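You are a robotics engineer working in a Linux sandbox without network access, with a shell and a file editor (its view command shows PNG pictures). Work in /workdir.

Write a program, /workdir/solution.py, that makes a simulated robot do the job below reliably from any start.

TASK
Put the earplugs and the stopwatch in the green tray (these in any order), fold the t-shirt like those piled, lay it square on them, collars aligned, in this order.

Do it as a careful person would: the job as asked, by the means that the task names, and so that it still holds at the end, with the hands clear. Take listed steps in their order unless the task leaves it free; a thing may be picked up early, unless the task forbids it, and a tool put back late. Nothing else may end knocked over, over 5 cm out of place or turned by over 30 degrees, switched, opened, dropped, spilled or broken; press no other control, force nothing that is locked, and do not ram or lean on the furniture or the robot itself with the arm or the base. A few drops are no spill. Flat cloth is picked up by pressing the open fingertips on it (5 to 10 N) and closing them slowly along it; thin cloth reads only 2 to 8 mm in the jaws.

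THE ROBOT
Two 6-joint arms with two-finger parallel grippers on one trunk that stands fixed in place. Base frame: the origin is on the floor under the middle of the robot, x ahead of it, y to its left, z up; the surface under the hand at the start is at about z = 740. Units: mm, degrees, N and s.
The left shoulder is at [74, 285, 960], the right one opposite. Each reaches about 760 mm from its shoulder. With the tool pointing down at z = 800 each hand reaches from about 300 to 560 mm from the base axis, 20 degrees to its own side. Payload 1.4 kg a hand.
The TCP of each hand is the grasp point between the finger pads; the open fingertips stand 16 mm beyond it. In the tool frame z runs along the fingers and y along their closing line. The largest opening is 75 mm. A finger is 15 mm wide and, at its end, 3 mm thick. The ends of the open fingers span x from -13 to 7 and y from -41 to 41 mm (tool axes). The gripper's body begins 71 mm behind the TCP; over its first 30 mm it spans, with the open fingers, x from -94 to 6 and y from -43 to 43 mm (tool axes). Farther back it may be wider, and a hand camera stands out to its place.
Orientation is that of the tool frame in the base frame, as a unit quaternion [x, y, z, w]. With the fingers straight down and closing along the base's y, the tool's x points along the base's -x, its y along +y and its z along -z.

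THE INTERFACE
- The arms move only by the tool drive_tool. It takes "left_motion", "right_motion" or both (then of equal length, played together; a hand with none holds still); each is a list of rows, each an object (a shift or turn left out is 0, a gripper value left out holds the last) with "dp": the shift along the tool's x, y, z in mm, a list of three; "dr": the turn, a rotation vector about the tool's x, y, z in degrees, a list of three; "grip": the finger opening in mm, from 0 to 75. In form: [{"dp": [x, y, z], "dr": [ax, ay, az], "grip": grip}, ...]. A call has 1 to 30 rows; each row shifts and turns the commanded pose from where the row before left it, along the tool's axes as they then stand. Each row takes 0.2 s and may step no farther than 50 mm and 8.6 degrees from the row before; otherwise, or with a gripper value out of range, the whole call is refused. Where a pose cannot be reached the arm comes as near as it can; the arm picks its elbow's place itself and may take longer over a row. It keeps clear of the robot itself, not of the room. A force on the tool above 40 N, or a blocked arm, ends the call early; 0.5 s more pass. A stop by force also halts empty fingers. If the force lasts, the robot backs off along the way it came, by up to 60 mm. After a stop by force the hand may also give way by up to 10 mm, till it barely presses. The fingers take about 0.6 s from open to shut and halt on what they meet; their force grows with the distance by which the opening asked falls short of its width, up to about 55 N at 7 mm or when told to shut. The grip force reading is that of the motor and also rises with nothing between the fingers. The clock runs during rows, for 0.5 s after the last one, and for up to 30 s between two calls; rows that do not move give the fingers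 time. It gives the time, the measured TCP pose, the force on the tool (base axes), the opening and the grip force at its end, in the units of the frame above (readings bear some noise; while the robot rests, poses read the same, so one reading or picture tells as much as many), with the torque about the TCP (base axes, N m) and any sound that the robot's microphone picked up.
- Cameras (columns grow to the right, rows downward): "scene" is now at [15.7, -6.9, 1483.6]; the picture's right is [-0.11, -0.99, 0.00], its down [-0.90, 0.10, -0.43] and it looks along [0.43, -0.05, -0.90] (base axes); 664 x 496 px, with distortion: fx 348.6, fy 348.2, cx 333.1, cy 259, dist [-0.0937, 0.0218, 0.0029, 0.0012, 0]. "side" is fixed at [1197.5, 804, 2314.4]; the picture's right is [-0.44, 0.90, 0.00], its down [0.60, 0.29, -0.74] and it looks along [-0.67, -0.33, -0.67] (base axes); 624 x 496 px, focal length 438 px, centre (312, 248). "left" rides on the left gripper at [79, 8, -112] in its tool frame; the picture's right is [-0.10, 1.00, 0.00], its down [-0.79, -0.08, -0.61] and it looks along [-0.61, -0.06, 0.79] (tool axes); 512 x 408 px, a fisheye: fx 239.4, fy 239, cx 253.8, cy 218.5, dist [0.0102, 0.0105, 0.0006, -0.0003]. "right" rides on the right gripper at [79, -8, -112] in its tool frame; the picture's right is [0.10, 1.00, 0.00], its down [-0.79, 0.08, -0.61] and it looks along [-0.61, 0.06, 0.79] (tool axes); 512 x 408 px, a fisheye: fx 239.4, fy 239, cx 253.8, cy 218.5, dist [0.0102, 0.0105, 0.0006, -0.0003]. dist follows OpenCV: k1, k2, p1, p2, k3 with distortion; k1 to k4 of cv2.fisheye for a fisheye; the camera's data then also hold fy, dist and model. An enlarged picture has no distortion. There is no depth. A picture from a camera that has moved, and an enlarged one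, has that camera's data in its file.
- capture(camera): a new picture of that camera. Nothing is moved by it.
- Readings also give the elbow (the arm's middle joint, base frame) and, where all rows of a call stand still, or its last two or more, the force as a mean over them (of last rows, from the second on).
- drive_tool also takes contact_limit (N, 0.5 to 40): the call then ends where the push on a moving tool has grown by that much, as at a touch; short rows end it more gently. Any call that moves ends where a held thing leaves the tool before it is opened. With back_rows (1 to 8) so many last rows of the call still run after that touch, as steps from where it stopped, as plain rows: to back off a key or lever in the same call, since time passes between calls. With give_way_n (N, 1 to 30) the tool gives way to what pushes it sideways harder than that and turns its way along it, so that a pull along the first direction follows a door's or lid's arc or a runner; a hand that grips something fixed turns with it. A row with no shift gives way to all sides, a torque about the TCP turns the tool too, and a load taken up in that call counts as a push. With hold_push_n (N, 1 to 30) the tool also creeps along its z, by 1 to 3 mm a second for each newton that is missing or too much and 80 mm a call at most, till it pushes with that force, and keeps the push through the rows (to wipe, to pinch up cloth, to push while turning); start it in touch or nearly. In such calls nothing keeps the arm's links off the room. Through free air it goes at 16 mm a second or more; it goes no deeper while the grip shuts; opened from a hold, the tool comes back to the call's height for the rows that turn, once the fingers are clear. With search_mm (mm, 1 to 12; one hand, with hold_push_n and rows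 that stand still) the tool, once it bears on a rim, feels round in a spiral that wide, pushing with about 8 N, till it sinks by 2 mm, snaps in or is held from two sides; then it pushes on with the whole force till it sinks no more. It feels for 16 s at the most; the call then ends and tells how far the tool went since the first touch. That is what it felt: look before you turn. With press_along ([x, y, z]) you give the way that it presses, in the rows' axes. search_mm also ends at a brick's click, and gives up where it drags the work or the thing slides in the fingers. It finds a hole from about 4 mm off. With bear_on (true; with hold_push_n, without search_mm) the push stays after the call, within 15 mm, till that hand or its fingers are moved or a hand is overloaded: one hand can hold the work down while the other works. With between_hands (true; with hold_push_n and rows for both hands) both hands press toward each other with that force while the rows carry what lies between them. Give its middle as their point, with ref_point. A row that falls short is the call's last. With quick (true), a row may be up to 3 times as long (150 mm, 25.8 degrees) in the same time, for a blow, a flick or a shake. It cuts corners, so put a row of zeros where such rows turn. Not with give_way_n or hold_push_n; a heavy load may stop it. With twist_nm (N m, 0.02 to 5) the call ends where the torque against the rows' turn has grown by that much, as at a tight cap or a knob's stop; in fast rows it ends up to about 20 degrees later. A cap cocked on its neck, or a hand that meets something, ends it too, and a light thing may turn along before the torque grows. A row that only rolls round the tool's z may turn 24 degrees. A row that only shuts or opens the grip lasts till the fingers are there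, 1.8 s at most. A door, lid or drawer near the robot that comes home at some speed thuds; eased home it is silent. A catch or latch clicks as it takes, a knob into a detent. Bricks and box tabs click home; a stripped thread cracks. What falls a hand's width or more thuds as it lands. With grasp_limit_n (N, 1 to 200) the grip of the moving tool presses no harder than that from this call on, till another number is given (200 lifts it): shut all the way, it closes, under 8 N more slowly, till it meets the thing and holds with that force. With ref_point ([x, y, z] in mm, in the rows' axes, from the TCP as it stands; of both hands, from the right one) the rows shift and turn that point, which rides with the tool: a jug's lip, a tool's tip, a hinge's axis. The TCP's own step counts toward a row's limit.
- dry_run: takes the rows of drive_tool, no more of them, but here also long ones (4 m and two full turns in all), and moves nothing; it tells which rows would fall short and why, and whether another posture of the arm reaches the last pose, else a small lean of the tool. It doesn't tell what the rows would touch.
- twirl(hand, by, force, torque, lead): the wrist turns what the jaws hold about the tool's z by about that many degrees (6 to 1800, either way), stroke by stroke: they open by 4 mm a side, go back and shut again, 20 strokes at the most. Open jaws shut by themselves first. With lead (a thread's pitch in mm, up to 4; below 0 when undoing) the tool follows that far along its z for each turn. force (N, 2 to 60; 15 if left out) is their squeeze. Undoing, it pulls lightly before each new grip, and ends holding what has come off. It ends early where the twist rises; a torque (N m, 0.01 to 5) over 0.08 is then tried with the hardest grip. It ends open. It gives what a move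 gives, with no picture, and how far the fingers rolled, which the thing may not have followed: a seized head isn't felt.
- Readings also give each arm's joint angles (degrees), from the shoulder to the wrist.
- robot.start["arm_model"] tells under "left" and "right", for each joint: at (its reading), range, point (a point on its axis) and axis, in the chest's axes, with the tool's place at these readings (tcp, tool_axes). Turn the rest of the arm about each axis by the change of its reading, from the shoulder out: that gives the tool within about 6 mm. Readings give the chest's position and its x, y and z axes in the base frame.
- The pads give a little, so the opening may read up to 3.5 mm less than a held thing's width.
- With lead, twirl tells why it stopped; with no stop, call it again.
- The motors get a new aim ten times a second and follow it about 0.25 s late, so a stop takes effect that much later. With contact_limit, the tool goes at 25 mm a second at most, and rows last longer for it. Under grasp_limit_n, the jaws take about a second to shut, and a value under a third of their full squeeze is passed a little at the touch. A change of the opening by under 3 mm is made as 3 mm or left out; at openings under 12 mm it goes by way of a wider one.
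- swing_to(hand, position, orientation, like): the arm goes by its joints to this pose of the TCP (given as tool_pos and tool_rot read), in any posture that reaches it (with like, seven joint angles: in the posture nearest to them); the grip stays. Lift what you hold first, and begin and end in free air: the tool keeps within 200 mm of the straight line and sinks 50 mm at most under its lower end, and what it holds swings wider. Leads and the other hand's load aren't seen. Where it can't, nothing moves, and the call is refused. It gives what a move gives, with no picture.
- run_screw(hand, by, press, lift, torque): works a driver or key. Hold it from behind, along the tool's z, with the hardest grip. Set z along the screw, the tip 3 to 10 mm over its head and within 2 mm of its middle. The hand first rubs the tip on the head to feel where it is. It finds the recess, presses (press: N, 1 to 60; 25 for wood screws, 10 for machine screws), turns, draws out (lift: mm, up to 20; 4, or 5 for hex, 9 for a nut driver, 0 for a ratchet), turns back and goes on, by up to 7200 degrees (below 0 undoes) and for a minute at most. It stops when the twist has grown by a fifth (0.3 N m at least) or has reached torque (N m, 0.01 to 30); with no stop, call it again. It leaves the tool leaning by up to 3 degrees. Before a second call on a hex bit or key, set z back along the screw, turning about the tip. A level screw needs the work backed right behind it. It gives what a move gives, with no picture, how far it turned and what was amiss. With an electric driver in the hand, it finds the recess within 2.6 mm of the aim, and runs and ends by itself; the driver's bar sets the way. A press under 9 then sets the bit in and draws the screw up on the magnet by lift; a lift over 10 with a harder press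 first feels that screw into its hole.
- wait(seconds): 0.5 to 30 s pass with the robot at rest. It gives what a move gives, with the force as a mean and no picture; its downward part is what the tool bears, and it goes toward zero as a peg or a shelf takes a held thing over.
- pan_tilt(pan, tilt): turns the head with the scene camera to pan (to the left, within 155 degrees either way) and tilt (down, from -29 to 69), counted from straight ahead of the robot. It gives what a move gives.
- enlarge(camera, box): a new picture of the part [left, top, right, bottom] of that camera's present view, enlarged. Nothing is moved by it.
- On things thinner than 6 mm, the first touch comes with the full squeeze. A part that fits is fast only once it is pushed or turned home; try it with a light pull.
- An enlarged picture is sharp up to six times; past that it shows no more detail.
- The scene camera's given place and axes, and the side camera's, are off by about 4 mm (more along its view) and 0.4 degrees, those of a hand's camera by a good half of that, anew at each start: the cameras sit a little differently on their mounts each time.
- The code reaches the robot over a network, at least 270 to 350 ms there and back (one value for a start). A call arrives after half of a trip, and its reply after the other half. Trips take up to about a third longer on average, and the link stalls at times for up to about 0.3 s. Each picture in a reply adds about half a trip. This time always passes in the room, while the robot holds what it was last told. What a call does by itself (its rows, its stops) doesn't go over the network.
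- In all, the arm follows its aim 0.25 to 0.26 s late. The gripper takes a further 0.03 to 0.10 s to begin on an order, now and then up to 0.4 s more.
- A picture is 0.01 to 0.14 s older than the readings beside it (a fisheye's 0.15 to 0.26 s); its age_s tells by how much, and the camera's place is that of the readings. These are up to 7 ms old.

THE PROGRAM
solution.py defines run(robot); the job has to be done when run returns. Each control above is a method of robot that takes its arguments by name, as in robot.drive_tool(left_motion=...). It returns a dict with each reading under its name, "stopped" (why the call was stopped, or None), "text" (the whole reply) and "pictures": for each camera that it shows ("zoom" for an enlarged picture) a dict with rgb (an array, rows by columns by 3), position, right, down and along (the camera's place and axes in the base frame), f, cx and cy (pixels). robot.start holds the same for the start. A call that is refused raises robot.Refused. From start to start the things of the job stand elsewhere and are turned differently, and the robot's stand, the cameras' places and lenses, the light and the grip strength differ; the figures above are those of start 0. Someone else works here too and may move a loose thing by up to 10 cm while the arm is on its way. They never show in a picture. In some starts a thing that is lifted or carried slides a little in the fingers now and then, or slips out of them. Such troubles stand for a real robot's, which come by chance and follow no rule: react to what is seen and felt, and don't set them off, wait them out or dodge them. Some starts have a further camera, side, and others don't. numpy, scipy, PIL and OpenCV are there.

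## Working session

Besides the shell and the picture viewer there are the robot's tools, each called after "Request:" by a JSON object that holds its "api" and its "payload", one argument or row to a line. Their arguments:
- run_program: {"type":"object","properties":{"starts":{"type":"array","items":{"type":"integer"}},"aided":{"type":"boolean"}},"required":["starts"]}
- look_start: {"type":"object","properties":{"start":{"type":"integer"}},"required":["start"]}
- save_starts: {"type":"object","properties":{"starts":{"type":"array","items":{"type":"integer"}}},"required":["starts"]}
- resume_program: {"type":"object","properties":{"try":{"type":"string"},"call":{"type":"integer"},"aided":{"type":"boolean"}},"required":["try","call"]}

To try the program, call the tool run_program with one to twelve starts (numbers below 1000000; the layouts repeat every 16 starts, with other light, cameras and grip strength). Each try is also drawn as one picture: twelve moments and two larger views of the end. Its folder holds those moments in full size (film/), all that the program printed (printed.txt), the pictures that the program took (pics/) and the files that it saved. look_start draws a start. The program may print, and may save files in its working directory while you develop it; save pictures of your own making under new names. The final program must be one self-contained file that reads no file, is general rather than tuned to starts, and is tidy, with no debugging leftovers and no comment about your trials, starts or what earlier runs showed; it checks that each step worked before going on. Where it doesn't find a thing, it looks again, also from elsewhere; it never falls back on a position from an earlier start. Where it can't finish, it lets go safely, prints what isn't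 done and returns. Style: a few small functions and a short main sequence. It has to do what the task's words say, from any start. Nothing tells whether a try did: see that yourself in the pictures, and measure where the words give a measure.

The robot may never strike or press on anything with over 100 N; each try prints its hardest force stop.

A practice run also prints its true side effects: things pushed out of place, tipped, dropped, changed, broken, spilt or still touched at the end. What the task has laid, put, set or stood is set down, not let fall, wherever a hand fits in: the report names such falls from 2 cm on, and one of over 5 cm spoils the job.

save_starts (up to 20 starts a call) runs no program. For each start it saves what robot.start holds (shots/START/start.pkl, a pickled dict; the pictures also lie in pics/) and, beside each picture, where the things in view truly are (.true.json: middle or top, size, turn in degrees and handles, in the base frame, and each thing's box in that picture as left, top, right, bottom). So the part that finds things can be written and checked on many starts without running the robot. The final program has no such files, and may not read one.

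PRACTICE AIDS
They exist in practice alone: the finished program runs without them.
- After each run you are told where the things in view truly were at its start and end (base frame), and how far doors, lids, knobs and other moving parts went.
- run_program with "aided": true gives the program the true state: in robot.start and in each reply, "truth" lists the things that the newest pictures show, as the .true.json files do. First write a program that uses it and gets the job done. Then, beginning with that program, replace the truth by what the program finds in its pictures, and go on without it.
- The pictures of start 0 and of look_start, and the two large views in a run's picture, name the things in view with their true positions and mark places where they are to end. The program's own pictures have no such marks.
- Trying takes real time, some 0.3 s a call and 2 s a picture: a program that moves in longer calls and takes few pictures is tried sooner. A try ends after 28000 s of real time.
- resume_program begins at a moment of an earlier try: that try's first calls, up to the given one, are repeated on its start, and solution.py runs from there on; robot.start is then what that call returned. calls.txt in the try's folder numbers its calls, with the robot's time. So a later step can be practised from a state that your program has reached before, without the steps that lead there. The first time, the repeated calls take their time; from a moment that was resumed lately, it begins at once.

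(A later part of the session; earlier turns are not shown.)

```bash
cd /workdir/dev; cat f/1_arm.py
```

```text
"""Puts the earplugs and the stopwatch in the tray, then folds the t-shirt and lays it on the pile.

The shirt lies face down with its collar away from the robot. Its sides are folded onto its back and the collar is
brought down to the hem; the packet is then towed round and carried to the pile by both hands.

Places are in the base frame (mm) and angles in degrees. A hand's place is the middle between its fingertips.
"""
import re
from collections import namedtuple
from contextlib import suppress

import cv2
import numpy as np
from scipy.ndimage import binary_fill_holes, map_coordinates
from scipy.optimize import least_squares
from scipy.spatial.transform import Rotation

X, Y, UP = np.eye(3)
SIDES = {'left': 1, 'right': -1}
TABLE, CLOTH, PILE_TOP = 740., 742., 783.  # heights
OBSTACLES = {}  # name: middle, half size and top of a thing that has been seen


class Unfinished(Exception):
    """A step could not be done."""


class Missed(Exception):
    """The hands didn't get or keep the cloth and have let go, so the move may be tried anew."""


# ---------------------------------------------------------------- geometry

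def unit(degrees):
    a = np.radians(degrees)
    return np.stack([np.cos(a), np.sin(a), 0 * a], -1)


def heading(d):
    return np.degrees(np.arctan2(d[..., 1], d[..., 0]))


def left_of(d):
    return np.cross(UP, d)


def at_z(p, z=CLOTH):
    return np.array([p[0], p[1], z])


def distance(p, q):
    return np.hypot(p[0] - q[0], p[1] - q[1])


def turn(axis, degrees=1.):
    return Rotation.from_rotvec(axis * np.asarray(degrees, float)[..., None], degrees=True).as_matrix()


def rotvec(rot):
    return Rotation.from_matrix(rot).as_rotvec(degrees=True)


def angle(a, b):
    """The angle between two orientations."""
    return np.degrees(np.arccos(((a * b).sum((-2, -1)) / 2 - .5).clip(-1, 1)))


def tool(yaw=0, lean=0):
    """Orientation of a hand that faces yaw, its fingertips level and leaning that way."""
    return turn(UP, yaw) @ turn(Y, 180 - lean)


def leaning(yaw, lean, toward):
    """Orientation of a hand that faces yaw while its fingers lean toward another heading."""
    return turn(np.cross(unit(toward), UP), lean) @ tool(yaw)


# ---------------------------------------------------------------- model of the arms

BASE = {hand: np.array([60., 300. * side, 960.]) for hand, side in SIDES.items()}
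SHOULDER, UPPER_ARM, FOREARM, WRIST_LINK = 20., 264., 252.2, 74.
TIP = np.array([-3., 0., 16.])  # from the TCP, in tool axes
WRIST = TIP + [44., 0., 166.3]
LOW, HIGH = np.array([[-88., -88., -90., -72., -86., -116.], [88., 118., 159., 99.5, 86., 116.]])
STIFF = np.array([80., 80., 80., 10., 10., 10.])  # N m per radian
PLAY = np.array([.45, 1.2, .9, 1.1, .8, .8])  # by this much friction holds each joint back
REACH = 772
PLATE_FRONT, PLATE_SIDE, PLATE_TOP = 164, 440, 867  # the plate that the arms stand on
# Balls that cover a hand, in tool axes, and the radii of those along the arm followed by these.
BALLS = np.array([(-44, 0, -130), (-44, 0, -90), (-70, 25, -70), (-70, -25, -70), (-15, 25, -70), (-15, -25, -70),
                  (-15, 20, -25), (-15, -20, -25), (-3, 20, 5), (-3, -20, 5), (82, 0, -115), (40, 0, -113)]) - TIP
RADII = np.array([50] * 5 + [58] + [50] * 4 + [52] * 2 + [40] * 2 + [28] * 4 + [22, 22, 12, 12, 24, 10])
PARK = {'left': (np.array([250., 550, 930]), tool(50)), 'right': (np.array([220., -620, 930]), tool(-60))}


def inverse(hand, tip, rots):
    """Joint angles for each orientation, and the least margin that they leave to the arm's limits."""
    rots = rots.reshape(-1, 3, 3)
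    wrist = tip - rots @ WRIST - BASE[hand]
    out, x, z = unit(heading(wrist)), rots[:, :, 0], rots[:, :, 2]
    pitch = np.arctan2(-z[:, 2], (z * out).sum(1))
    ahead = (wrist * out).sum(1) - SHOULDER - WRIST_LINK * np.cos(pitch)
    high = wrist[:, 2] + WRIST_LINK * np.sin(pitch)
    span = np.hypot(ahead, high)
    bend = np.arccos(np.clip((span ** 2 - UPPER_ARM ** 2 - FOREARM ** 2) / (2 * UPPER_ARM * FOREARM), -1, 1))
    lift = np.arctan2(ahead, high) - np.arctan2(FOREARM * np.sin(bend), UPPER_ARM + FOREARM * np.cos(bend))
    unrolled = -out * np.sin(pitch)[:, None] - UP * np.cos(pitch)[:, None]
    roll = np.arctan2((np.cross(z, unrolled) * x).sum(1), (unrolled * x).sum(1))
    sway = np.arcsin((z * left_of(out)).sum(1).clip(-1, 1))
    q = np.c_[heading(wrist), np.degrees(np.c_[lift, bend, np.pi / 2 + pitch - lift - bend, sway, roll])]
    return q, np.minimum(np.minimum(q - LOW, HIGH - q).min(1), (UPPER_ARM + FOREARM - span) * .4)


def solve(hand, tip, rot):
    return inverse(hand, tip, rot)[0][0]


def forward(hand, q):
    """The hand's place and orientation and the places of shoulder, elbow and wrist, for each row of joint angles."""
    q = np.atleast_2d(q)
    out = unit(q[:, 0])
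    joints = [BASE[hand] + SHOULDER * out]
    for length, slope in zip((UPPER_ARM, FOREARM, WRIST_LINK), np.radians(np.cumsum(q[:, 1:4], 1)).T):
        joints.append(joints[-1] + length * (out * np.sin(slope)[:, None] + UP * np.cos(slope)[:, None]))
    rots = turn(UP, q[:, 0]) @ turn(Y, q[:, 1:4].sum(1)) @ turn(X, -q[:, 4]) @ turn(UP, q[:, 5])
    return joints[-1] + rots @ WRIST, rots, np.stack(joints, 1)


def levers(hand, q):
    """How far the fingertips rise (m) for a radian of each joint."""
    heights = forward(hand, q + np.r_[np.zeros((1, 6)), np.eye(6) * .01])[0][:, 2]
    return (heights[1:] - heights[0]) / np.radians(.01) / 1000


def bearing(hand, q, force):
    """What to add to the joints' aim so that the soft arm presses down with this force, within a safe offset."""
    lever = levers(hand, q)
    return np.degrees(-min(force, .056 / (lever ** 2 / STIFF).sum()) * lever / STIFF)


def hull(opening):
    """Corners of the fingers, the gripper and its camera, from the fingertips in tool axes."""
    g = opening / 2
    rings = [(16, -13, 7, g + 3.5), (-10, -34, 7, g + 8.5), (-37, -55, 7, g + 12.5), (-59, -94, 7, 62),
             (-85, -94, 7, 43), (-109, -90, 15, 32), (-174, -76, -12, 32)]
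    body = [(x, y, z) for z, back, front, half in rings for x in (back, front) for y in (-half, half)]
    camera = [(x, y, z) for x in (66, 98) for y in (-16, 16) for z in (-130, -98)]
    return np.array(body + camera + [(35, 0, -112)]) - TIP


def clearance(tip, rots, opening, sink):
    """Least distance of the hand from the robot's plate (after sinking by sink), the table and the obstacles."""
    x, y, z = np.moveaxis(rots @ hull(opening).T + np.reshape(tip, (-1, 3, 1)), 1, 0)
    room = np.maximum(np.maximum(x - PLATE_FRONT, abs(y) - PLATE_SIDE), z - sink - PLATE_TOP).min(1)
    x, y, z = x[:, 8:], y[:, 8:], z[:, 8:]
    room = np.minimum(room, z.min(1) - TABLE - 8)
    for middle, half, top in OBSTACLES.values():
        beside = np.maximum(abs(x - middle[0]) - half[0], abs(y - middle[1]) - half[1])
        room = np.minimum(room, np.maximum(beside, z - top).min(1))
    return room


def elbow_room(hand, q, tip, rots):
    """Distance by which the hand and its camera clear their own upper arm."""
    slope, out = np.radians(q[:, 1:2]), unit(q[:, 0])
    arm = (out * np.sin(slope) + UP * np.cos(slope))[:, None]
    parts = (tip - BASE[hand] - SHOULDER * out)[:, None] + BALLS[2:11] @ rots.transpose(0, 2, 1)
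    along = (parts * arm).sum(-1, keepdims=True).clip(0, UPPER_ARM)
    return (np.linalg.norm(parts - along * arm, axis=-1) - RADII[-10:-1] - ([60] * 8 + [40])).min(1)


def apart(left, right):
    """Least distance between the two arms at these joint angles."""
    def balls(hand, q):
        tips, rots, p = forward(hand, q)
        links = [p[:, i:i + 1] + (p[:, i + 1:i + 2] - p[:, i:i + 1]) * np.arange(0, 1, .2)[:, None] for i in (0, 1)]
        return np.concatenate([*links, p[:, 2:], tips[:, None] + BALLS @ rots.transpose(0, 2, 1)], 1).astype(np.float32)

    a, b = balls('left', left), balls('right', right)
    squares = (a * a).sum(-1)[:, :, None] + (b * b).sum(-1)[:, None] - 2 * a @ b.transpose(0, 2, 1)
    return (np.sqrt(squares.clip(0)) - RADII[:, None] - RADII).min((1, 2))


def other(hand):
    return 'right' if hand == 'left' else 'left'


def strain(hand, tip, rots, margin=6, opening=45, sink=0, beside=None):
    """Joint angles for each orientation, and a price for nearing limits, obstacles or the other arm's angles beside."""
    q, room = inverse(hand, tip, rots)
    free = np.minimum(clearance(tip, rots, opening, sink), elbow_room(hand, q, tip, rots))
    price = 20 * (np.maximum(margin - room, 0) + np.maximum(6 - free, 0))
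    if beside is not None:
        price += 3 * np.maximum(46 - apart(**{hand: q, other(hand): beside}), 0)
    return q, price


def spread_turns(count, most):
    axes = np.random.default_rng(0).normal(size=(count, 3))
    return turn(axes / np.linalg.norm(axes, axis=1)[:, None], most * np.linspace(0, 1, count) ** .7)


NUDGES = spread_turns(2500, 120), spread_turns(500, 24), spread_turns(500, 6)


def nearest(hand, tip, like, level=False, **limits):
    """The orientation that reaches tip freely and is least turned from like; with level, its jaws slope the same."""
    best = like
    for nudges in NUDGES:
        rots = nudges @ best
        slope = level * 600 * abs(rots[:, 2, 1] - like[2, 1])
        best = rots[np.argmin(strain(hand, tip, rots, **limits)[1] + angle(rots, like) + slope)]
    return best


def postures(tips, likes, **limits):
    """Joint angles that bring each hand to its tip, near its liked orientation and clear of the other hand."""
    q = {}
    for hand in 2 * sorted(tips, reverse=True):
        if hand not in q or len(q) == 2 and apart(**q)[0] < 44:
            rot = nearest(hand, tips[hand], likes[hand], beside=q.get(other(hand)), **limits)
            q[hand] = solve(hand, tips[hand], rot)
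    return q


# ---------------------------------------------------------------- driving the arms

class Arms:
    """Moves the arms through stations. A station maps hands to joint aims and may set 'grip', 'step' and 'rows'."""

    def __init__(self, robot):
        self.robot, self.last, self.view, self.adrift = robot, robot.start, None, set(SIDES)
        self.aim = {hand: self.joints(hand) for hand in SIDES}

    def pose(self, hand):
        rot = Rotation.from_quat(self.last[hand + '_tool_rot']).as_matrix()
        return self.last[hand + '_tool_pos'] + rot @ TIP, rot

    def joints(self, hand):
        return solve(hand, *self.pose(hand))

    def gap(self, hand):
        return self.last[hand + '_finger_gap']

    def steered(self, hand, q):
        """The aim that brings the sticky joints from where they are to q."""
        now = self.joints(hand)
        lag, way = self.aim[hand] - now, np.sign(q - now)
        return np.where(abs(q - now) < .1, self.aim[hand], q + np.where(way * lag > .5 * PLAY, lag, way * PLAY))

    def rows(self, station, hands):
        """The rows that lead from the present aims to the station's, which become the aims."""
        ends, count = {hand: station.get(hand, self.aim[hand]) for hand in hands}, station.get('rows', 1)
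        for hand in hands:
            tips, rots, _ = forward(hand, np.linspace(self.aim[hand], ends[hand], 9))
            shift = np.linalg.norm(np.diff(tips, axis=0), axis=1).max() / station.get('step', 44)
            count = max(count, int(np.ceil(8 * max(shift, angle(rots[:-1], rots[1:]).max() / 8.2))))
        rows = [{} for _ in range(count)]
        for hand in hands:
            tips, rots, _ = forward(hand, np.linspace(self.aim[hand], ends[hand], count + 1))
            for row, shift, a, b in zip(rows, np.diff(tips - rots @ TIP, axis=0), rots, rots[1:]):
                row[hand] = {'dp': (a.T @ shift).tolist(), 'dr': rotvec(a.T @ b).tolist()}
            if 'grip' in station and hand in station:
                rows[0][hand]['grip'] = float(station['grip'])
        self.aim.update(ends)
        return rows

    def go(self, *stations, **options):
        """Plays the stations and tells whether all went well. One that is out of reach is skipped."""
        hands = [hand for hand in SIDES if any(hand in station for station in stations)]
        rows = [(i, row) for i, station in enumerate(stations) for row in self.rows(station, hands)]
        for first in range(0, len(rows) if hands else 0, 30):
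            part = rows[first:first + 30]
            motions = {hand + '_motion': [row[hand] for _, row in part] for hand in hands}
            self.last = self.robot.drive_tool(**motions, **options)
            short = re.search(r'out of reach.*?row (\d+)', self.last['text'])
            if self.last['stopped'] or short:
                halted = SIDES if self.last['stopped'] else hands  # a stop resets the idle hand's aim as well
                self.aim.update({hand: self.joints(hand) for hand in halted})
                self.adrift.update(halted)
                if short:
                    self.go(*stations[part[min(int(short[1]), len(part)) - 1][0] + 1:], **options)
                return False
        return True

    def path(self, ways, end=None, likes=None, step=35, opening=10):
        """Stations along each hand's way, in the orientations likes or else turning evenly toward end."""
        def rots(q):
            return {h: forward(h, q[h])[1][0] for h in ways}

        q, lead, stations = {h: self.joints(h) for h in ways}, dict.fromkeys(ways, 0), []
        count = len(next(iter(ways.values())))
        if not likes:
            end = rots(postures({h: way[-1] for h, way in ways.items()}, end or rots(q), opening=opening))
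        for i in range(count):
            like = {h: likes[h][i] if likes else rot @ turn(rotvec(rot.T @ end[h]), 1 / (count - i))
                    for h, rot in rots(q).items()}
            was, q = q, postures({h: way[i] for h, way in ways.items()}, like, opening=opening)
            lead = {h: np.clip(lead[h] + 2 * (q[h] - was[h]), -PLAY, PLAY) for h in ways}
            stations.append({'step': step, **{h: q[h] + lead[h] for h in ways}})
        return stations

    def follow(self, ways, **manner):
        return self.go(*self.path(ways, **manner))

    def settle(self, hand, tip, rot, step=8, tries=1):
        """Brings a hand to rest as exactly as can be at a pose close by, unless it lands on something first."""
        q = solve(hand, tip, nearest(hand, tip, rot, level=True, margin=2, opening=self.gap(hand)))
        for _ in range(tries):
            free = self.go({hand: self.steered(hand, q), 'step': step}, {'rows': 1})
            if not free or self.last[hand + '_force'][2] > 8 or np.linalg.norm(self.pose(hand)[0] - tip) < 4.5:
                break

    def set_grip(self, hand, opening, force):
        """Stops pressing down and works the fingers where they are. Tells whether they hold something."""
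        tip, rot = self.pose(hand)
        eased = {hand: solve(hand, tip + UP * 4, rot), 'rows': 3}
        self.go(eased, {**eased, 'grip': opening, 'rows': 4 if opening else 6}, grasp_limit_n=force)
        return self.holding(hand)

    def holding(self, hand):
        return self.gap(hand) > 35 and self.last[hand + '_grasp_force'] > 5

    def travel(self, goals, **more):
        """Takes the hands through free air to their joint aims, in the order that keeps the arms farthest apart."""
        def room(order):
            at, least = dict(self.aim), 55
            for move in order:
                least = min(least, apart(**{h: np.linspace(at[h], move.get(h, at[h]), 12) for h in SIDES}).min())
                at.update(move)
            return least

        singly = [{hand: q} for hand, q in goals.items()]
        order = max([goals], singly, singly[::-1], key=room)
        if not any(self.go(*[{**move, **more} for move in order], {'rows': 1}) for _ in range(2)):
            raise Unfinished('an arm is blocked')

    def home(self):
        """Swings each hand whose aim isn't known exactly to its parking pose."""
        for hand in sorted(self.adrift):
            tip, rot = PARK[hand]
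            self.last = self.robot.swing_to(hand=hand, position=(tip - rot @ TIP).tolist(),
                                            orientation=Rotation.from_matrix(rot).as_quat().tolist())
            self.aim[hand] = self.joints(hand) if self.last['stopped'] else solve(hand, tip, rot)
        self.adrift.clear()

    def park(self, hands):
        self.travel({hand: solve(hand, *PARK[hand]) for hand in hands})
        self.home()

    def clear_view(self):
        """Swings the arms out of the way and turns the head to the table."""
        self.home()
        self.robot.pan_tilt(pan=0, tilt=62)
        self.view = self.capture('scene')

    def capture(self, camera):
        return self.robot.capture(camera=camera)['pictures'][camera]

    def look(self, middle, half):
        """An enlarged picture, by the head's camera, of the table within half (x, y) of middle."""
        corners = [at_z(middle, TABLE) + [half[0] * i, half[1] * j, 0] for i in (-1, 1) for j in (-1, 1)]
        seen, size = project(self.view, corners), self.view['rgb'].shape[1::-1]
        box = np.r_[seen.min(0).clip(0, size), seen.max(0).clip(0, size)].astype(int)
        return self.robot.enlarge(camera='scene', box=box.tolist())['pictures']['zoom']

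    def let_go(self):
        """Lowers whatever a hand still holds till it touches, then opens and lifts the hand."""
        for hand in SIDES:
            self.aim[hand] = self.joints(hand)
        shut = [hand for hand in SIDES if self.gap(hand) < 30 or self.holding(hand)]
        if shut:
            self.go(*self.path({hand: [at_z(self.pose(hand)[0], TABLE + 10)] for hand in shut}), contact_limit=10)
            for hand in shut:
                self.set_grip(hand, 70, 200)
            self.follow({hand: [at_z(self.pose(hand)[0], PILE_TOP + 90)] for hand in shut})
```

```bash
cd /workdir/dev; cat f/2_see.py
```

```text
# ---------------------------------------------------------------- seeing

CELL = 1.5  # pictures are redrawn as plans of the table, on a grid with cells of this size
GRID = np.stack(np.meshgrid(np.arange(140., 880, CELL), np.arange(-720., 720, CELL), indexing='ij'), -1)
WHOLE_TABLE = (510, 0), (340, 690)  # middle and half size of a place to look at
HALVES = ((510, 280), (340, 400)), ((510, -280), (340, 400))
SHIRT_PLACE = (480, 10), (310, 410)
COMPASS = unit(np.arange(0., 360, 3))[:, :2].T


def by_hand(pic):
    return pic.get('model') == 'fisheye'


def project(pic, points):
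    """The pixels at which a picture shows these points."""
    axes = np.c_[pic['right'], pic['down'], pic['along']]
    x, y, z = np.moveaxis((np.asarray(points, float) - pic['position']) @ axes, -1, 0)
    k = pic.get('dist')
    if by_hand(pic):
        r = np.hypot(x, y) + 1e-9
        t = np.minimum(np.arctan2(r, z), 1.7)
        scale = t * np.polyval(np.r_[k[::-1], 1], t * t) / r
        u, v = x * scale, y * scale
    else:
        u, v = x / z, y / z
        if k is not None:
            r2 = u * u + v * v
            scale = 1 + k[0] * r2 + k[1] * r2 ** 2 + k[4] * r2 ** 3
            u, v = (u * scale + 2 * k[2] * u * v + k[3] * (r2 + 2 * u * u),
                    v * scale + 2 * k[3] * u * v + k[2] * (r2 + 2 * v * v))
    return np.stack([pic['f'] * u + pic['cx'], pic.get('fy', pic['f']) * v + pic['cy']], -1)


def rays(pic, pixels):
    """The directions in which a hand's fisheye sees these pixels."""
    p = (pixels - [pic['cx'], pic['cy']]) / [pic['f'], pic['fy']]
    seen = t = np.linalg.norm(p, axis=1) + 1e-9
    for _ in range(6):
        t = seen / np.polyval(np.r_[pic['dist'][::-1], 1], t * t)
    return np.c_[p * (np.sin(t) / seen)[:, None], np.cos(t)] @ np.array([pic['right'], pic['down'], pic['along']])


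def grid_pixels(pic, z):
    return project(pic, np.insert(GRID, 2, z, -1)).astype(np.float32)


def plan(pic, z):
    """The picture's colours at the places of GRID on the level z."""
    rgb = cv2.GaussianBlur(pic['rgb'], (0, 0), .6)
    return cv2.remap(rgb, grid_pixels(pic, z), None, cv2.INTER_LINEAR).astype(np.float32)


def morph(mask, how, radius):
    disc = cv2.getStructuringElement(cv2.MORPH_ELLIPSE, (2 * radius + 1,) * 2)
    return cv2.morphologyEx(mask.astype(np.uint8), how, disc) > 0


def patches(mask, least):
    """The connected parts of a plan that cover at least so many square mm, the largest first."""
    _, labels, stats, _ = cv2.connectedComponentsWithStats(mask.astype(np.uint8), connectivity=4)
    return [labels == i for i in np.argsort(-stats[:, 4]) if i and stats[i, 4] * CELL ** 2 >= least]


def blue(rgb):
    r, g, b = np.moveaxis(rgb, -1, 0)
    mask = ((b - r) / (b + r + 12) > .2) & (b > g)
    return cv2.morphologyEx(mask.astype(np.uint8), cv2.MORPH_OPEN, np.ones((3, 3))) > 0


def solid(mask):
    return binary_fill_holes(morph(mask, cv2.MORPH_CLOSE, 4))


def search(arms, name, spot, place=WHOLE_TABLE):
    """What spot finds in a picture from the head or, failing that, in wider ones and those from each hand."""
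    for view in (place, WHOLE_TABLE, *HALVES):
        found = spot(arms.look(*view))
        if found is not None:
            return found
    for hand, side in SIDES.items():
        for y in (420, 150):
            arms.travel(postures({hand: np.array([450., y * side, 920])}, {hand: tool(0, 25)}))
            found = spot(arms.capture(hand))
            arms.park([hand])
            if found is not None:
                return found
    raise Unfinished(f'cannot find the {name}')


def hand_error(arms, hand, outline, z=CLOTH + 2):
    """Shift and turn of the true hand against its reading, from how its camera sees the shirt's known outline."""
    pic, tip = arms.capture(hand), arms.pose(hand)[0]
    rgb = cv2.GaussianBlur(pic['rgb'], (0, 0), .8).astype(np.float32)
    cloth = binary_fill_holes(morph(blue(rgb), cv2.MORPH_CLOSE, 6))
    bare = ~cloth & (rgb[..., 0] > .4 * np.percentile(rgb[..., 0][~cloth], 85))
    border = cloth & ~morph(cloth, cv2.MORPH_ERODE, 1) & morph(bare, cv2.MORPH_DILATE, 5)
    sight = rays(pic, np.argwhere(border)[:, ::-1].astype(float))
    outside, inside = (cv2.distanceTransform(mask.astype(np.uint8), cv2.DIST_L2, 5) for mask in (~outline, outline))
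    field = CELL * cv2.GaussianBlur(outside - inside, (0, 0), 1).astype(float)

    def landing(error):
        rot = turn(error[3:])
        eye, ray = tip + error[:3] + rot @ (pic['position'] - tip), sight @ rot.T
        far = (z - eye[2]) / np.minimum(ray[:, 2], -.05)
        p = eye[:2] + far[:, None] * ray[:, :2]
        return map_coordinates(field, ((p - GRID[0, 0]) / CELL).T, order=1, mode='nearest'), p, far

    error, spread = np.zeros(6), np.array([7., 7, 6, 3, 3, 3])
    off, p, far = landing(error)
    keep = (far < 520) & (sight[:, 2] < -.3) & (p[:, 0] > 150) & (abs(off) < 15 + .12 * far)
    sight, weight = sight[keep], 240 * np.sqrt(-sight[keep, 2]) / far[keep]
    if len(sight) < 60:
        return error
    for scale in (12, 8, 5, 3, 2, 2, 1.5, 1.5, 1.5):
        miss = landing(error)[0] * weight
        slope = np.stack([landing(error + step)[0] * weight - miss for step in np.eye(6) * .2], 1) / .2
        trust = .1 / (scale ** 2 + miss ** 2) / (1 + (miss / scale / 3) ** 2)
        curvature = slope.T * trust @ slope + np.diag(spread ** -2)
        error = error - np.linalg.solve(curvature, slope.T @ (trust * miss) + error / spread ** 2)
    return error * ((abs(landing(error)[0] * weight) < 2).mean() > .4)


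# ---------------------------------------------------------------- outlines of cloth

def extreme(points, direction):
    """The place at which the points reach farthest in that direction."""
    along = points @ direction[:2]
    return at_z(points[along > along.max() - 2.5].mean(0))


def rim(outline, u, v, along):
    """The outline's point on the side v, that far along u."""
    points = GRID[outline]
    off = abs(points @ u[:2] - along)
    return at_z(u * along + v * (points[off < off.min() + 6] @ v[:2]).max())


def end_line(outline, middle, u):
    """How far along u the middle part of the outline reaches."""
    points = GRID[outline]
    return np.percentile(points[abs((points - middle[:2]) @ left_of(u)[:2]) < 62] @ u[:2], 99.8)


def long_axis(outline, u, first, last):
    """Far end, direction and width of a shape that lies roughly along u, from these shares of its two sides."""
    points = GRID[outline]
    along, across = points @ u[:2], points @ left_of(u)[:2]
    cuts = along.min() + np.linspace(first, last, 30) * np.ptp(along)
    sides = np.array([(across[abs(along - cut) < 2].max(), across[abs(along - cut) < 2].min()) for cut in cuts])
    middle = u * cuts.mean() + left_of(u) * sides.mean()
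    u = unit(heading(u) + np.degrees(np.arctan(np.polyfit(cuts, sides.mean(1), 1)[0])))
    return at_z(middle + u * ((points @ u[:2]).max() - middle @ u)), u, np.ptp(sides.mean(0))


Flat = namedtuple('Flat', 'hem u span')  # middle of the hem, direction to the collar, half the span of the sleeves
Packet = namedtuple('Packet', 'middle u length width')  # u points to the collar
SHIRT_LENGTH, HEM_TO_CUFF = 487, 386


def flat_frame(outline):
    """How the open shirt lies, from the outer corners of its two cuffs."""
    u = X
    for _ in range(3):
        left, right = (extreme(GRID[outline], .26 * u + side * left_of(u)) for side in (1, -1))
        u = unit(heading(left - right) - 90)
    return Flat((left + right) / 2 - HEM_TO_CUFF * u, u, distance(left, right) / 2)


def with_hem(outline, flat):
    """The outline carried on behind the robot's plate, down to the hem."""
    along, across = (GRID - flat.hem[:2]) @ flat.u[:2], GRID @ left_of(flat.u)[:2]
    band = across[outline & (along > 30) & (along < max(40, along[outline].min() + 10))]
    return outline & (along > 30) | (along > 0) & (along <= 30) & (across > band.min()) & (across < band.max())


def packet(outline, roughly):
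    """The tightest box round the folded shirt, whose collar points to about that heading."""
    def ends(u, share):
        return np.percentile(GRID[outline] @ np.c_[u, left_of(u)][:2], [share, 100 - share], axis=0)

    u = min(unit(roughly + np.arange(-44., 45)), key=lambda u: np.prod(np.diff(ends(u, 1), axis=0)))
    low, high = ends(u, .2)
    return Packet(at_z((low + high) / 2 @ [u, left_of(u)]), u, *(high - low))


def find_pile(arms):
    """The pile of folded shirts, which is the printed cloth farthest to the right; it is noted as an obstacle."""
    def spot(pic):
        found = [solid(patch) for patch in patches(blue(plan(pic, PILE_TOP - 15)), 25000)
                 if (binary_fill_holes(patch) & ~patch).sum() > 200]
        outline = min(found, key=lambda patch: GRID[patch][:, 1].mean(), default=None)
        return None if outline is None or outline.sum() * CELL ** 2 > 65000 else outline

    middle = GRID[search(arms, 'pile', spot)].mean(0)
    outline, u = search(arms, 'pile', spot, (middle, (200, 200))), X
    for _ in range(3):
        end, u, width = long_axis(outline, u, .15, .8)
    length = SHIRT_LENGTH / 2
    back = end @ u - np.percentile(GRID[outline] @ u[:2], 98) + length / 2 - 15
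    middle = at_z(end - u * back + left_of(u) * 4, PILE_TOP)
    OBSTACLES['pile'] = middle, (130, 120), PILE_TOP + 2
    return Packet(middle, u, length, width)


def cloth_patches(pic, pile, z, least=300):
    """The patches of cloth in a picture that don't belong to the pile."""
    along, across = np.moveaxis((GRID - pile.middle[:2]) @ np.c_[pile.u, left_of(pile.u)][:2], -1, 0)
    return patches(blue(plan(pic, z)) & ~((abs(along - 10) < 150) & (across < 116)), least)


def find_shirt(arms, pile, z=CLOTH + 2):
    def spot(pic):
        return next(map(solid, cloth_patches(pic, pile, z, 25000)), None)

    return search(arms, 't-shirt', spot, SHIRT_PLACE)
```

```bash
cd /workdir/dev; cat f/3_things.py; cat f/9_debug.py; cat mk.sh; cat res.py; cat piles.py
```

```text
# ---------------------------------------------------------------- the small things and the tray

# Its colour and shape (only the round jar has a lid), the height at which it is gripped and its place along the tray.
Thing = namedtuple('Thing', 'name hues vivid height body lid grip slot')
Spot = namedtuple('Spot', 'foot yaw')
Hold = namedtuple('Hold', 'foot twist lean')


def block(*levels):
    """Corners of a block from its half length, half width, height and chamfer at several levels."""
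    return np.array([(i * (x - a), j * (y - b), z) for x, y, z, cut in levels
                     for a, b in ((cut, 0), (0, cut)) for i in (1, -1) for j in (1, -1)], float)


def drum(radius, *levels):
    return np.concatenate([unit(np.arange(0., 360, 10)) * radius + UP * z for z in levels])


EARPLUGS = Thing('earplugs', (8, 35), .35, 44, drum(23.5, 0, 36), drum(24.5, 36, 44), grip=18, slot=-43)
STOPWATCH = Thing('stopwatch', (34, 68), .4, 20, block((33, 25, 3, 3), (33, 25, 17, 3), (30, 22, 20, 3)), None, 6, 34)
TRAY = Thing('green tray', (90, 160), .25, 35, block((88, 58, 0, 7), (90, 60, 35, 7)), None, 0, 0)
TRAY_FLOOR, TRAY_INSIDE = 4, (80, 50)
SPARE = {'left': 18, 'right': 36}  # room under a carried thing; the right arm stretches farther and sags more


def hull_area(pixels):
    return cv2.contourArea(cv2.convexHull(pixels.astype(np.float32)))


def fit(pic, thing, patch, start, expected):
    """The spot at which a thing would show as this patch of pixels, if any.

    A hand's camera is less sure of its own height, and it sees things from so low that their expected turn counts.
    """
    border = cv2.findContours(patch, cv2.RETR_EXTERNAL, cv2.CHAIN_APPROX_NONE)[0][0][:, 0]
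    border = border[::1 + len(border) // 120]

    def shown(shape, p):
        return project(pic, shape @ turn(UP, p[3]).T + p[:3])

    def outside(shape, p):
        return (border @ COMPASS - (shown(shape, p) @ COMPASS).max(0)).max(1)

    def misfit(p):
        off = outside(thing.body, p)
        if thing.lid is not None:
            off = np.maximum(off, -outside(thing.lid, p))
        turned = (p[3] - expected.yaw + 90) % 180 - 90 if by_hand(pic) and expected else 0
        return np.r_[off + p[4], [(p[2] - TABLE) / (5 if by_hand(pic) else .1), p[4] / .3, turned] * 4]

    away = unit(heading(start - pic['position'][:2]))[:2]
    starts = [[*(start + away * i * 8 * (thing is EARPLUGS)), TABLE, i * 45, 0] for i in range(4)]
    best = min((least_squares(misfit, p, loss='soft_l1', max_nfev=30) for p in starts), key=lambda result: result.cost)
    area, least = hull_area(shown(thing.body, best.x)), .65
    if thing.lid is not None:
        area, least = hull_area(shown(np.r_[thing.body, thing.lid], best.x)) - hull_area(shown(thing.lid, best.x)), .3
    matching = np.mean(abs(best.fun[:len(border)]) < 2 + np.ptp(border, axis=0).max() / 50)
    if matching > .6 and least < patch.sum() / area < 1.5:
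        return Spot(at_z(best.x, .6 * best.x[2] + .4 * TABLE), (best.x[3] + 90) % 180 - 90)
    return None


def locate(pic, thing, expected=None):
    """The spot of a thing in a picture: the largest patch within reach that has its colour and shape."""
    rgb = cv2.GaussianBlur(pic['rgb'], (0, 0), .7).astype(np.float32)
    white = np.median(rgb[rgb.min(2) >= np.percentile(rgb.min(2), 80)], 0)
    hue, vivid, light = np.moveaxis(cv2.cvtColor(rgb / white, cv2.COLOR_RGB2HSV), -1, 0)
    glaring = (vivid * light > .19) & (thing is STOPWATCH and by_hand(pic))
    mask = (hue > thing.hues[0]) & (hue < thing.hues[1]) & ((vivid > thing.vivid) | glaring) & (light > .13)
    labels = cv2.connectedComponents(morph(mask, cv2.MORPH_CLOSE, 1).astype(np.uint8))[1].astype(np.float32)
    seen = cv2.remap(labels, grid_pixels(pic, TABLE + thing.height / 3), None, cv2.INTER_NEAREST).astype(int)
    for label in np.argsort(-np.bincount(seen.ravel())[1:])[:6] + 1:
        points, patch = GRID[seen == label], (labels == label).astype(np.uint8)
        if len(points) < 25 or np.ptp(points @ COMPASS, axis=0).max() < .5 * np.ptp(thing.body):
            continue
        if thing.lid is None:
            cv2.fillConvexPoly(patch, cv2.convexHull(cv2.findNonZero(patch)), 1)
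        spot = fit(pic, thing, patch, points.mean(0), expected)
        if spot and min(distance(spot.foot, base) for base in BASE.values()) < REACH - 20:
            if not expected or distance(spot.foot, expected.foot) < 140:
                return spot
    return None


def find(arms, thing, place=WHOLE_TABLE):
    """Where a thing stands, from a look at the table and a closer one; it is noted as an obstacle."""
    rough = search(arms, thing.name, lambda pic: locate(pic, thing), place)
    spot = locate(arms.look(rough.foot, (thing.body.max() + 60,) * 2), thing, rough) or rough
    half = (thing.body @ turn(UP, spot.yaw).T).max(0)[:2] + 5 if thing is TRAY else (45, 45)
    OBSTACLES[thing.name] = spot.foot, half, TABLE + thing.height + 4
    return spot


def hold_pose(hand, thing, foot, twist, lean):
    """The pose for taking a thing, twisted from the arm's heading. A flat hand takes it higher and deeper."""
    yaw = heading(foot - BASE[hand]) + twist
    deep = np.sign(lean) * np.interp(abs(lean), (0, 44), (0, 8))
    high = np.minimum(thing.grip + np.interp(abs(lean), (0, 44, 60), (0, 5, 24)), thing.height - 4)
    return foot + unit(yaw) * deep[..., None] + UP * high[..., None], tool(yaw, lean)


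def choose_holds(hand, thing, spot, goal, like):
    """The hold for taking a thing and one for setting it down level at goal."""
    twists, leans = np.arange(-112., 113, 4), np.arange(-20., 61, 2)
    twist, lean = (grid.ravel() for grid in np.meshgrid(twists, leans, indexing='ij'))

    def prices(at, any_way, like):
        tips, rots = hold_pose(hand, thing, at_z(at.foot, TABLE), twist, lean)
        q, price = strain(hand, tips, rots, margin=3, opening=75)
        askew = abs((heading(at.foot - BASE[hand]) + twist - at.yaw + 90) % 180 - 90) * (not any_way)
        price += np.minimum(askew * (1 + askew / 8), 200 + 20 * (90 - askew)) + np.maximum(45 - q[:, 2], 0)
        return (price + .15 * angle(rots, like) + .05 * abs(twist)).reshape(len(twists), -1)

    here, there = prices(spot, thing is EARPLUGS, like), prices(goal, False, tool(goal.yaw))
    total = here[:, :, None] + there.min(0) + (leans[:, None] - leans) ** 2 / 6
    i, j, k = np.unravel_index(total.argmin(), total.shape)
    return Hold(spot.foot, twists[i], leans[j]), Hold(goal.foot, twists[there[:, k].argmin()], leans[k])


def take(arms, hand, thing, spot, goal):
    """Closes in on a thing under the hand's camera and grips it. Gives both holds and its foot in tool axes."""
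    close, rot = False, tool(heading(spot.foot - BASE[hand]), 10)
    for _ in range(7):
        first, last = choose_holds(hand, thing, spot, goal, rot)
        tip, rot = hold_pose(hand, thing, *first)
        now = arms.pose(hand)
        off = distance(tip, now[0]) + angle(rot, now[1])
        if close and off < 20:
            arms.settle(hand, (tip + at_z(tip, now[0][2])) / 2, rot)
            arms.settle(hand, tip, rot, tries=3)
            if np.linalg.norm(arms.pose(hand)[0] - tip) > 12 or not arms.set_grip(hand, 0, 30):
                break
            tip, rot = arms.pose(hand)
            return first, last, (spot.foot - tip) @ rot * [1, 0, 1]
        if close and off >= 50:
            arms.follow({hand: [now[0] + UP * 50]}, opening=75)
        close = off < 50
        if close:
            arms.settle(hand, at_z(tip, spot.foot[2] + thing.height + 18), rot, step=16)
        else:
            arms.travel(postures({hand: at_z(tip, TABLE + 90)}, {hand: rot}, opening=75), grip=75)
        spot = locate(arms.capture(hand), thing, spot)
        if spot is None:
            break
    return None


def held_pose(hand, hold, grip):
    rot = tool(heading(hold.foot - BASE[hand]) + hold.twist, hold.lean)
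    return hold.foot - rot @ grip, rot


def bring(arms, hand, first, last, grip):
    """Swings the held thing low over the table, and over what is in its way. Tells whether it is still held."""
    ends = [(heading(h.foot - BASE[hand]), distance(h.foot, BASE[hand]), h.twist, h.lean) for h in (first, last)]
    poses = []
    for way, far, twist, lean in np.linspace(*ends, int(distance(first.foot, last.foot) / 40) + 2):
        p = BASE[hand] + unit(way) * far
        under = [top for middle, half, top in OBSTACLES.values() if (abs(p - middle)[:2] < np.add(half, 75)).all()]
        poses.append(held_pose(hand, Hold(at_z(p, max([TABLE + 14, *under]) + SPARE[hand]), twist, lean), grip))
    tips, rots = zip(*poses)
    arms.go(*arms.path({hand: tips}, likes={hand: rots}, step=30, opening=50), {'rows': 1})
    return arms.holding(hand)


def set_down(arms, hand, hold, grip):
    """Lowers the held thing till it bears lightly on what is under it. Tells whether it got all the way down."""
    tip, rot = held_pose(hand, hold, grip)
    arms.settle(hand, at_z(tip, arms.pose(hand)[0][2]), rot)
    arms.settle(hand, tip + UP * 18, rot, step=10)
    q = solve(hand, tip - UP * 8, rot)
    arms.go({hand: arms.steered(hand, q) + bearing(hand, q, 1.5), 'step': 6}, {'rows': 2})
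    return arms.pose(hand)[0][2] < tip[2] + 17


def withdraw(arms, hand):
    """Opens the fingers a little where they are, lifts them clear and parks the hand."""
    arms.set_grip(hand, np.clip(arms.gap(hand) + 16, 64, 75), 200)
    tip = arms.pose(hand)[0]
    arms.follow({hand: [tip + UP * 25, at_z(tip, max(tip[2] + 60, TABLE + 115))]}, step=20, opening=64)
    arms.park([hand])


def move(arms, hand, thing, spot, goal, outline):
    """Takes a thing and sets it down at goal. If it lands on something else in the tray, it is put back."""
    first, last, grip = take(arms, hand, thing, spot, goal) or [None] * 3
    if first and bring(arms, hand, first, last, grip):
        if hand == 'right':
            set_down(arms, hand, last, grip)
        elif not set_down(arms, hand, last._replace(foot=last.foot - hand_error(arms, hand, outline)[:3]), grip):
            if bring(arms, hand, last, first, grip):
                set_down(arms, hand, first, grip)
    withdraw(arms, hand)


def stow(arms, thing, pile):
    """Gets a thing into the tray. If only the right hand reaches it, that hand first sets it down beside the shirt."""
    place = WHOLE_TABLE
    for tries_left in range(8, -1, -1):
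        tray, spot = find(arms, TRAY), find(arms, thing, place)
        del OBSTACLES[thing.name]
        if (abs((spot.foot - tray.foot) @ turn(UP, tray.yaw))[:2] < TRAY_INSIDE).all():
            return
        if not tries_left:
            raise Unfinished(f'cannot get the {thing.name} into the tray')
        outline = find_shirt(arms, pile)
        flat = flat_frame(outline)
        if distance(spot.foot, BASE['left']) < max(560, distance(spot.foot, BASE['right'])):
            hand, goal = 'left', Spot(tray.foot + unit(tray.yaw) * thing.slot + UP * TRAY_FLOOR, tray.yaw)
        else:
            v, along = left_of(flat.u), flat.hem @ flat.u + max(82, PLATE_FRONT + 118 - flat.hem[0])
            beside = at_z(rim(outline, flat.u, v, along) + v * 54, TABLE)
            hand, goal = 'right', Spot(beside, heading(beside - BASE['right']))
        move(arms, hand, thing, spot, goal, with_hem(outline, flat))
        place = goal.foot, (130, 130)


def stow_things(arms, pile):
    """Takes the nearer and taller thing first, so that it isn't in the way of the other."""
    def rank(thing):
        return distance(find(arms, thing).foot, BASE['right']) - 3 * thing.height

    for thing in sorted((EARPLUGS, STOPWATCH), key=rank):
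        stow(arms, thing, pile)



# ======== practice only
import json, sys, traceback
LOG = []
def tell(m):
    z = m[:, 2]
    return 'y%.0f l%.0f t%.0f' % (np.degrees(np.arctan2(-m[0, 1], m[1, 1])), np.degrees(np.arccos(-z[2].clip(-1, 1))), heading(z))
def ints(v): return ','.join(str(int(round(x))) for x in np.ravel(v))
def wrap(owner, name, after=None, before=None):
    get, put = (owner.get, owner.__setitem__) if isinstance(owner, dict) else (lambda n: getattr(owner, n), lambda n, f: setattr(owner, n, f))
    old = get(name)
    def new(*a, **k):
        if before: before(*a, **k)
        r = old(*a, **k)
        if after: after(r, *a, **k)
        return r
    put(name, new)
def callers():
    return '<'.join([f.name for f in traceback.extract_stack()[::-1] if f.name not in ('new', 'callers', 'went', 'go', 'follow', '<genexpr>', '<lambda>')][:2])
def went(ok, a, *stations, **k):
    if not ok: print('STOP', callers(), str(a.last['stopped'])[:90], 'reach' * ('out of reach' in a.last['text']), end=' | ')
    if a.last.get('sound') or a.last.get('sounds') or 'thud' in a.last['text']: print('SOUND', callers(), end=' ')
    for h in SIDES:
        if any(h in s for s in stations):
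            LOG.append(dict(tag=callers(), h=h, t=a.last['time_s'], aim=a.aim[h].tolist(), q=a.joints(h).tolist(), F=a.last[h + '_force'], gap=a.gap(h), grip=a.last[h + '_grasp_force']))
    json.dump(LOG, open('log.json', 'w'))
wrap(Arms, 'go', went)
G = globals()
def located(r, pic, thing, near=None):
    if near and pic.get('model') == 'fisheye': print('see', r and ints(r.foot - near.foot) + ('' if thing is EARPLUGS else '/%.0f' % r.yaw), end=' ')
def took(r, a, hand, thing, spot, goal):
    print('|', hand[0], thing.name[:4], ints(spot.foot[:2]), r and ints(r[0][1:]) + '>' + ints(r[1][1:]), 'gap', a.gap(hand), end=' ')
    if r: print('off', ints((a.pose(hand)[0] - hold_pose(hand, thing, *r[0])[0]) @ turn(UP, heading(r[0].foot - BASE[hand]))), end=' ')
def put(r, a, hand, hold, grip):
    print('put', ints(hold.foot), 'off', ints(a.pose(hand)[0] - held_pose(hand, hold, grip)[0]), 'F', ints(a.last[hand + '_force'][2]))
wrap(G, 'locate', located); wrap(G, 'take', took); wrap(G, 'set_down', put)
wrap(G, 'bring', lambda r, a, hand, *x: r or print('LOST', a.gap(hand)))
wrap(G, 'hand_error', lambda r, *x: r.any() or print('NOREG', end=' '))
wrap(G, 'pinch', lambda r, a, *x, **k: print(callers().split('<')[0][5:], *[a.gap(h) for h in r], *([ints(e) for e in r.values()] if k.get('stack') == 5 else []), end=' '))
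wrap(G, 'release', before=lambda a, aways, *x, **k: [print('end', h[0], a.gap(h), end=' ') for h in aways if a.gap(h) < 2])
wrap(G, 'fold_collar', before=lambda a, outline, top, *x: print('strip', ints([*top[:2], long_axis(outline, X, .1, .88)[2]]), end=' '))
wrap(G, 'packet', lambda r, *x: print('\npacket', ints([*r.middle[:2], heading(r.u), r.length, r.width]), end=' '))
wrap(G, 'find_pile', lambda r, *x: print('pile', ints([*r.middle[:2], heading(r.u), r.width]), end=' '))
_run = run
def run(robot):
    try:
        _run(robot)
    except Exception:
        print('Error', traceback.format_exc()[-500:])

wrap(G, 'close_on', lambda r, a, at, hands, *x: print('[' + ' '.join(h[0] + str(a.gap(h)) for h in hands) + ']', end=' ') if any(a.gap(h) < (5.6 if x[1] == 5 else 2.2) for h in hands) else None)


TRUTH = []
def noted(r, a, *x):
    pass
class Spy:
    def __init__(self, robot): self.r, self.start = robot, robot.start; self.note('start', robot.start)
    def note(self, name, r):
        if isinstance(r, dict) and r.get('truth') and (name in ('start', 'enlarge', 'capture')):
            TRUTH.append(dict(name=name, tag=[f.name for f in traceback.extract_stack() if f.name in G][1:], t=r.get('time_s'), truth=r['truth']))
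            json.dump(TRUTH, open('truth.json', 'w'), default=lambda o: np.asarray(o).tolist())
    def __getattr__(self, name):
        def call(**k):
            r = getattr(self.r, name)(**k); self.note(name, r); return r
        return call
_run2 = run
def run(robot):
    _run2(Spy(robot))
cd /workdir/dev; cat f/1_arm.py f/2_see.py f/3_things.py f/4_cloth.py f/9_debug.py > ../solution.py
"""true result against the pile, from aided runs"""
import sys, json, glob, re, numpy as np
from dbg import m
for run in sys.argv[1:]:
  for d in sorted(glob.glob(f'/workdir/runs/{run}_start*'), key=lambda d: int(d.split('start')[-1])):
    T = json.load(open(d + '/truth.json')); txt = open(d + '/printed.txt').read()
    sh = next(t for e in T[::-1] for t in e['truth'] if t['name'] == 'blue t-shirt')
    pl = next(t for e in T[::-1] for t in e['truth'] if t['name'] == 'folded blue t-shirt' and t['centre'][2] > 760)
    R = m.turn(m.UP, pl['yaw'] + 90); c = np.array(pl['centre']); f = lambda p: ((np.array(p) - c) @ R)[..., :2]
    C = f(sh['corners']); est = [float(x) for x in re.findall(r'pile (\S+)', txt)[-1].split(',')]
    print(d.split('start')[-1], 'pile y%.0f' % c[1], 'est err', m.ints([*f([*est[:2], 0]), est[2] - pl['yaw'] - 90]).ljust(10), 'centre', m.ints(f(sh['centre'])).ljust(7), 'neck', m.ints(f(sh['neck'])).ljust(8), 'corners', ' '.join(m.ints(x).ljust(9) for x in C), 'hem', *[m.ints(x) for x in f(sh['own_corners'][:2])], 'top', sh['top_z'] - 781)
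"""plan views of the last zoom at the pile: RUN COLS SIZE starts..."""
import sys,glob,cv2,numpy as np
sys.path.insert(0,'/workdir/dev')
from cam import load,project
from table import things
from tops import tile
def view(f,i,size,z=797):
    p=things(i%16)['pile']; a=np.radians(p['yaw']+90); u=np.array([np.cos(a),np.sin(a)]); v=np.array([-u[1],u[0]]); c=np.array(p['centre'][:2])
    g=np.linspace(190,-190,size); A,B=np.meshgrid(g,g,indexing='ij'); xy=c+A[...,None]*u+B[...,None]*v
    pic=load(f); uv=project(pic,np.dstack([xy,0*A+z])).astype(np.float32)
    im=cv2.remap(pic['rgb'],uv[...,0],uv[...,1],cv2.INTER_CUBIC)[:,:,::-1]
    im=np.clip((im/255.)**.7*280,0,255).astype(np.uint8).copy(); s=size/380
    cv2.rectangle(im,(int(82.5*s),int(68*s)),(int(297.5*s),int(312*s)),(0,0,255),1)
    cv2.putText(im,f.split('/')[-3][4:],(3,12),0,.45,(0,0,200)); return im
if __name__=='__main__':
    tile([view(sorted(glob.glob(f'/workdir/runs/{sys.argv[1]}_start{s}/pics/*_zoom.png'))[-1],int(s),int(sys.argv[3])) for s in sys.argv[4:]],int(sys.argv[2]))
```

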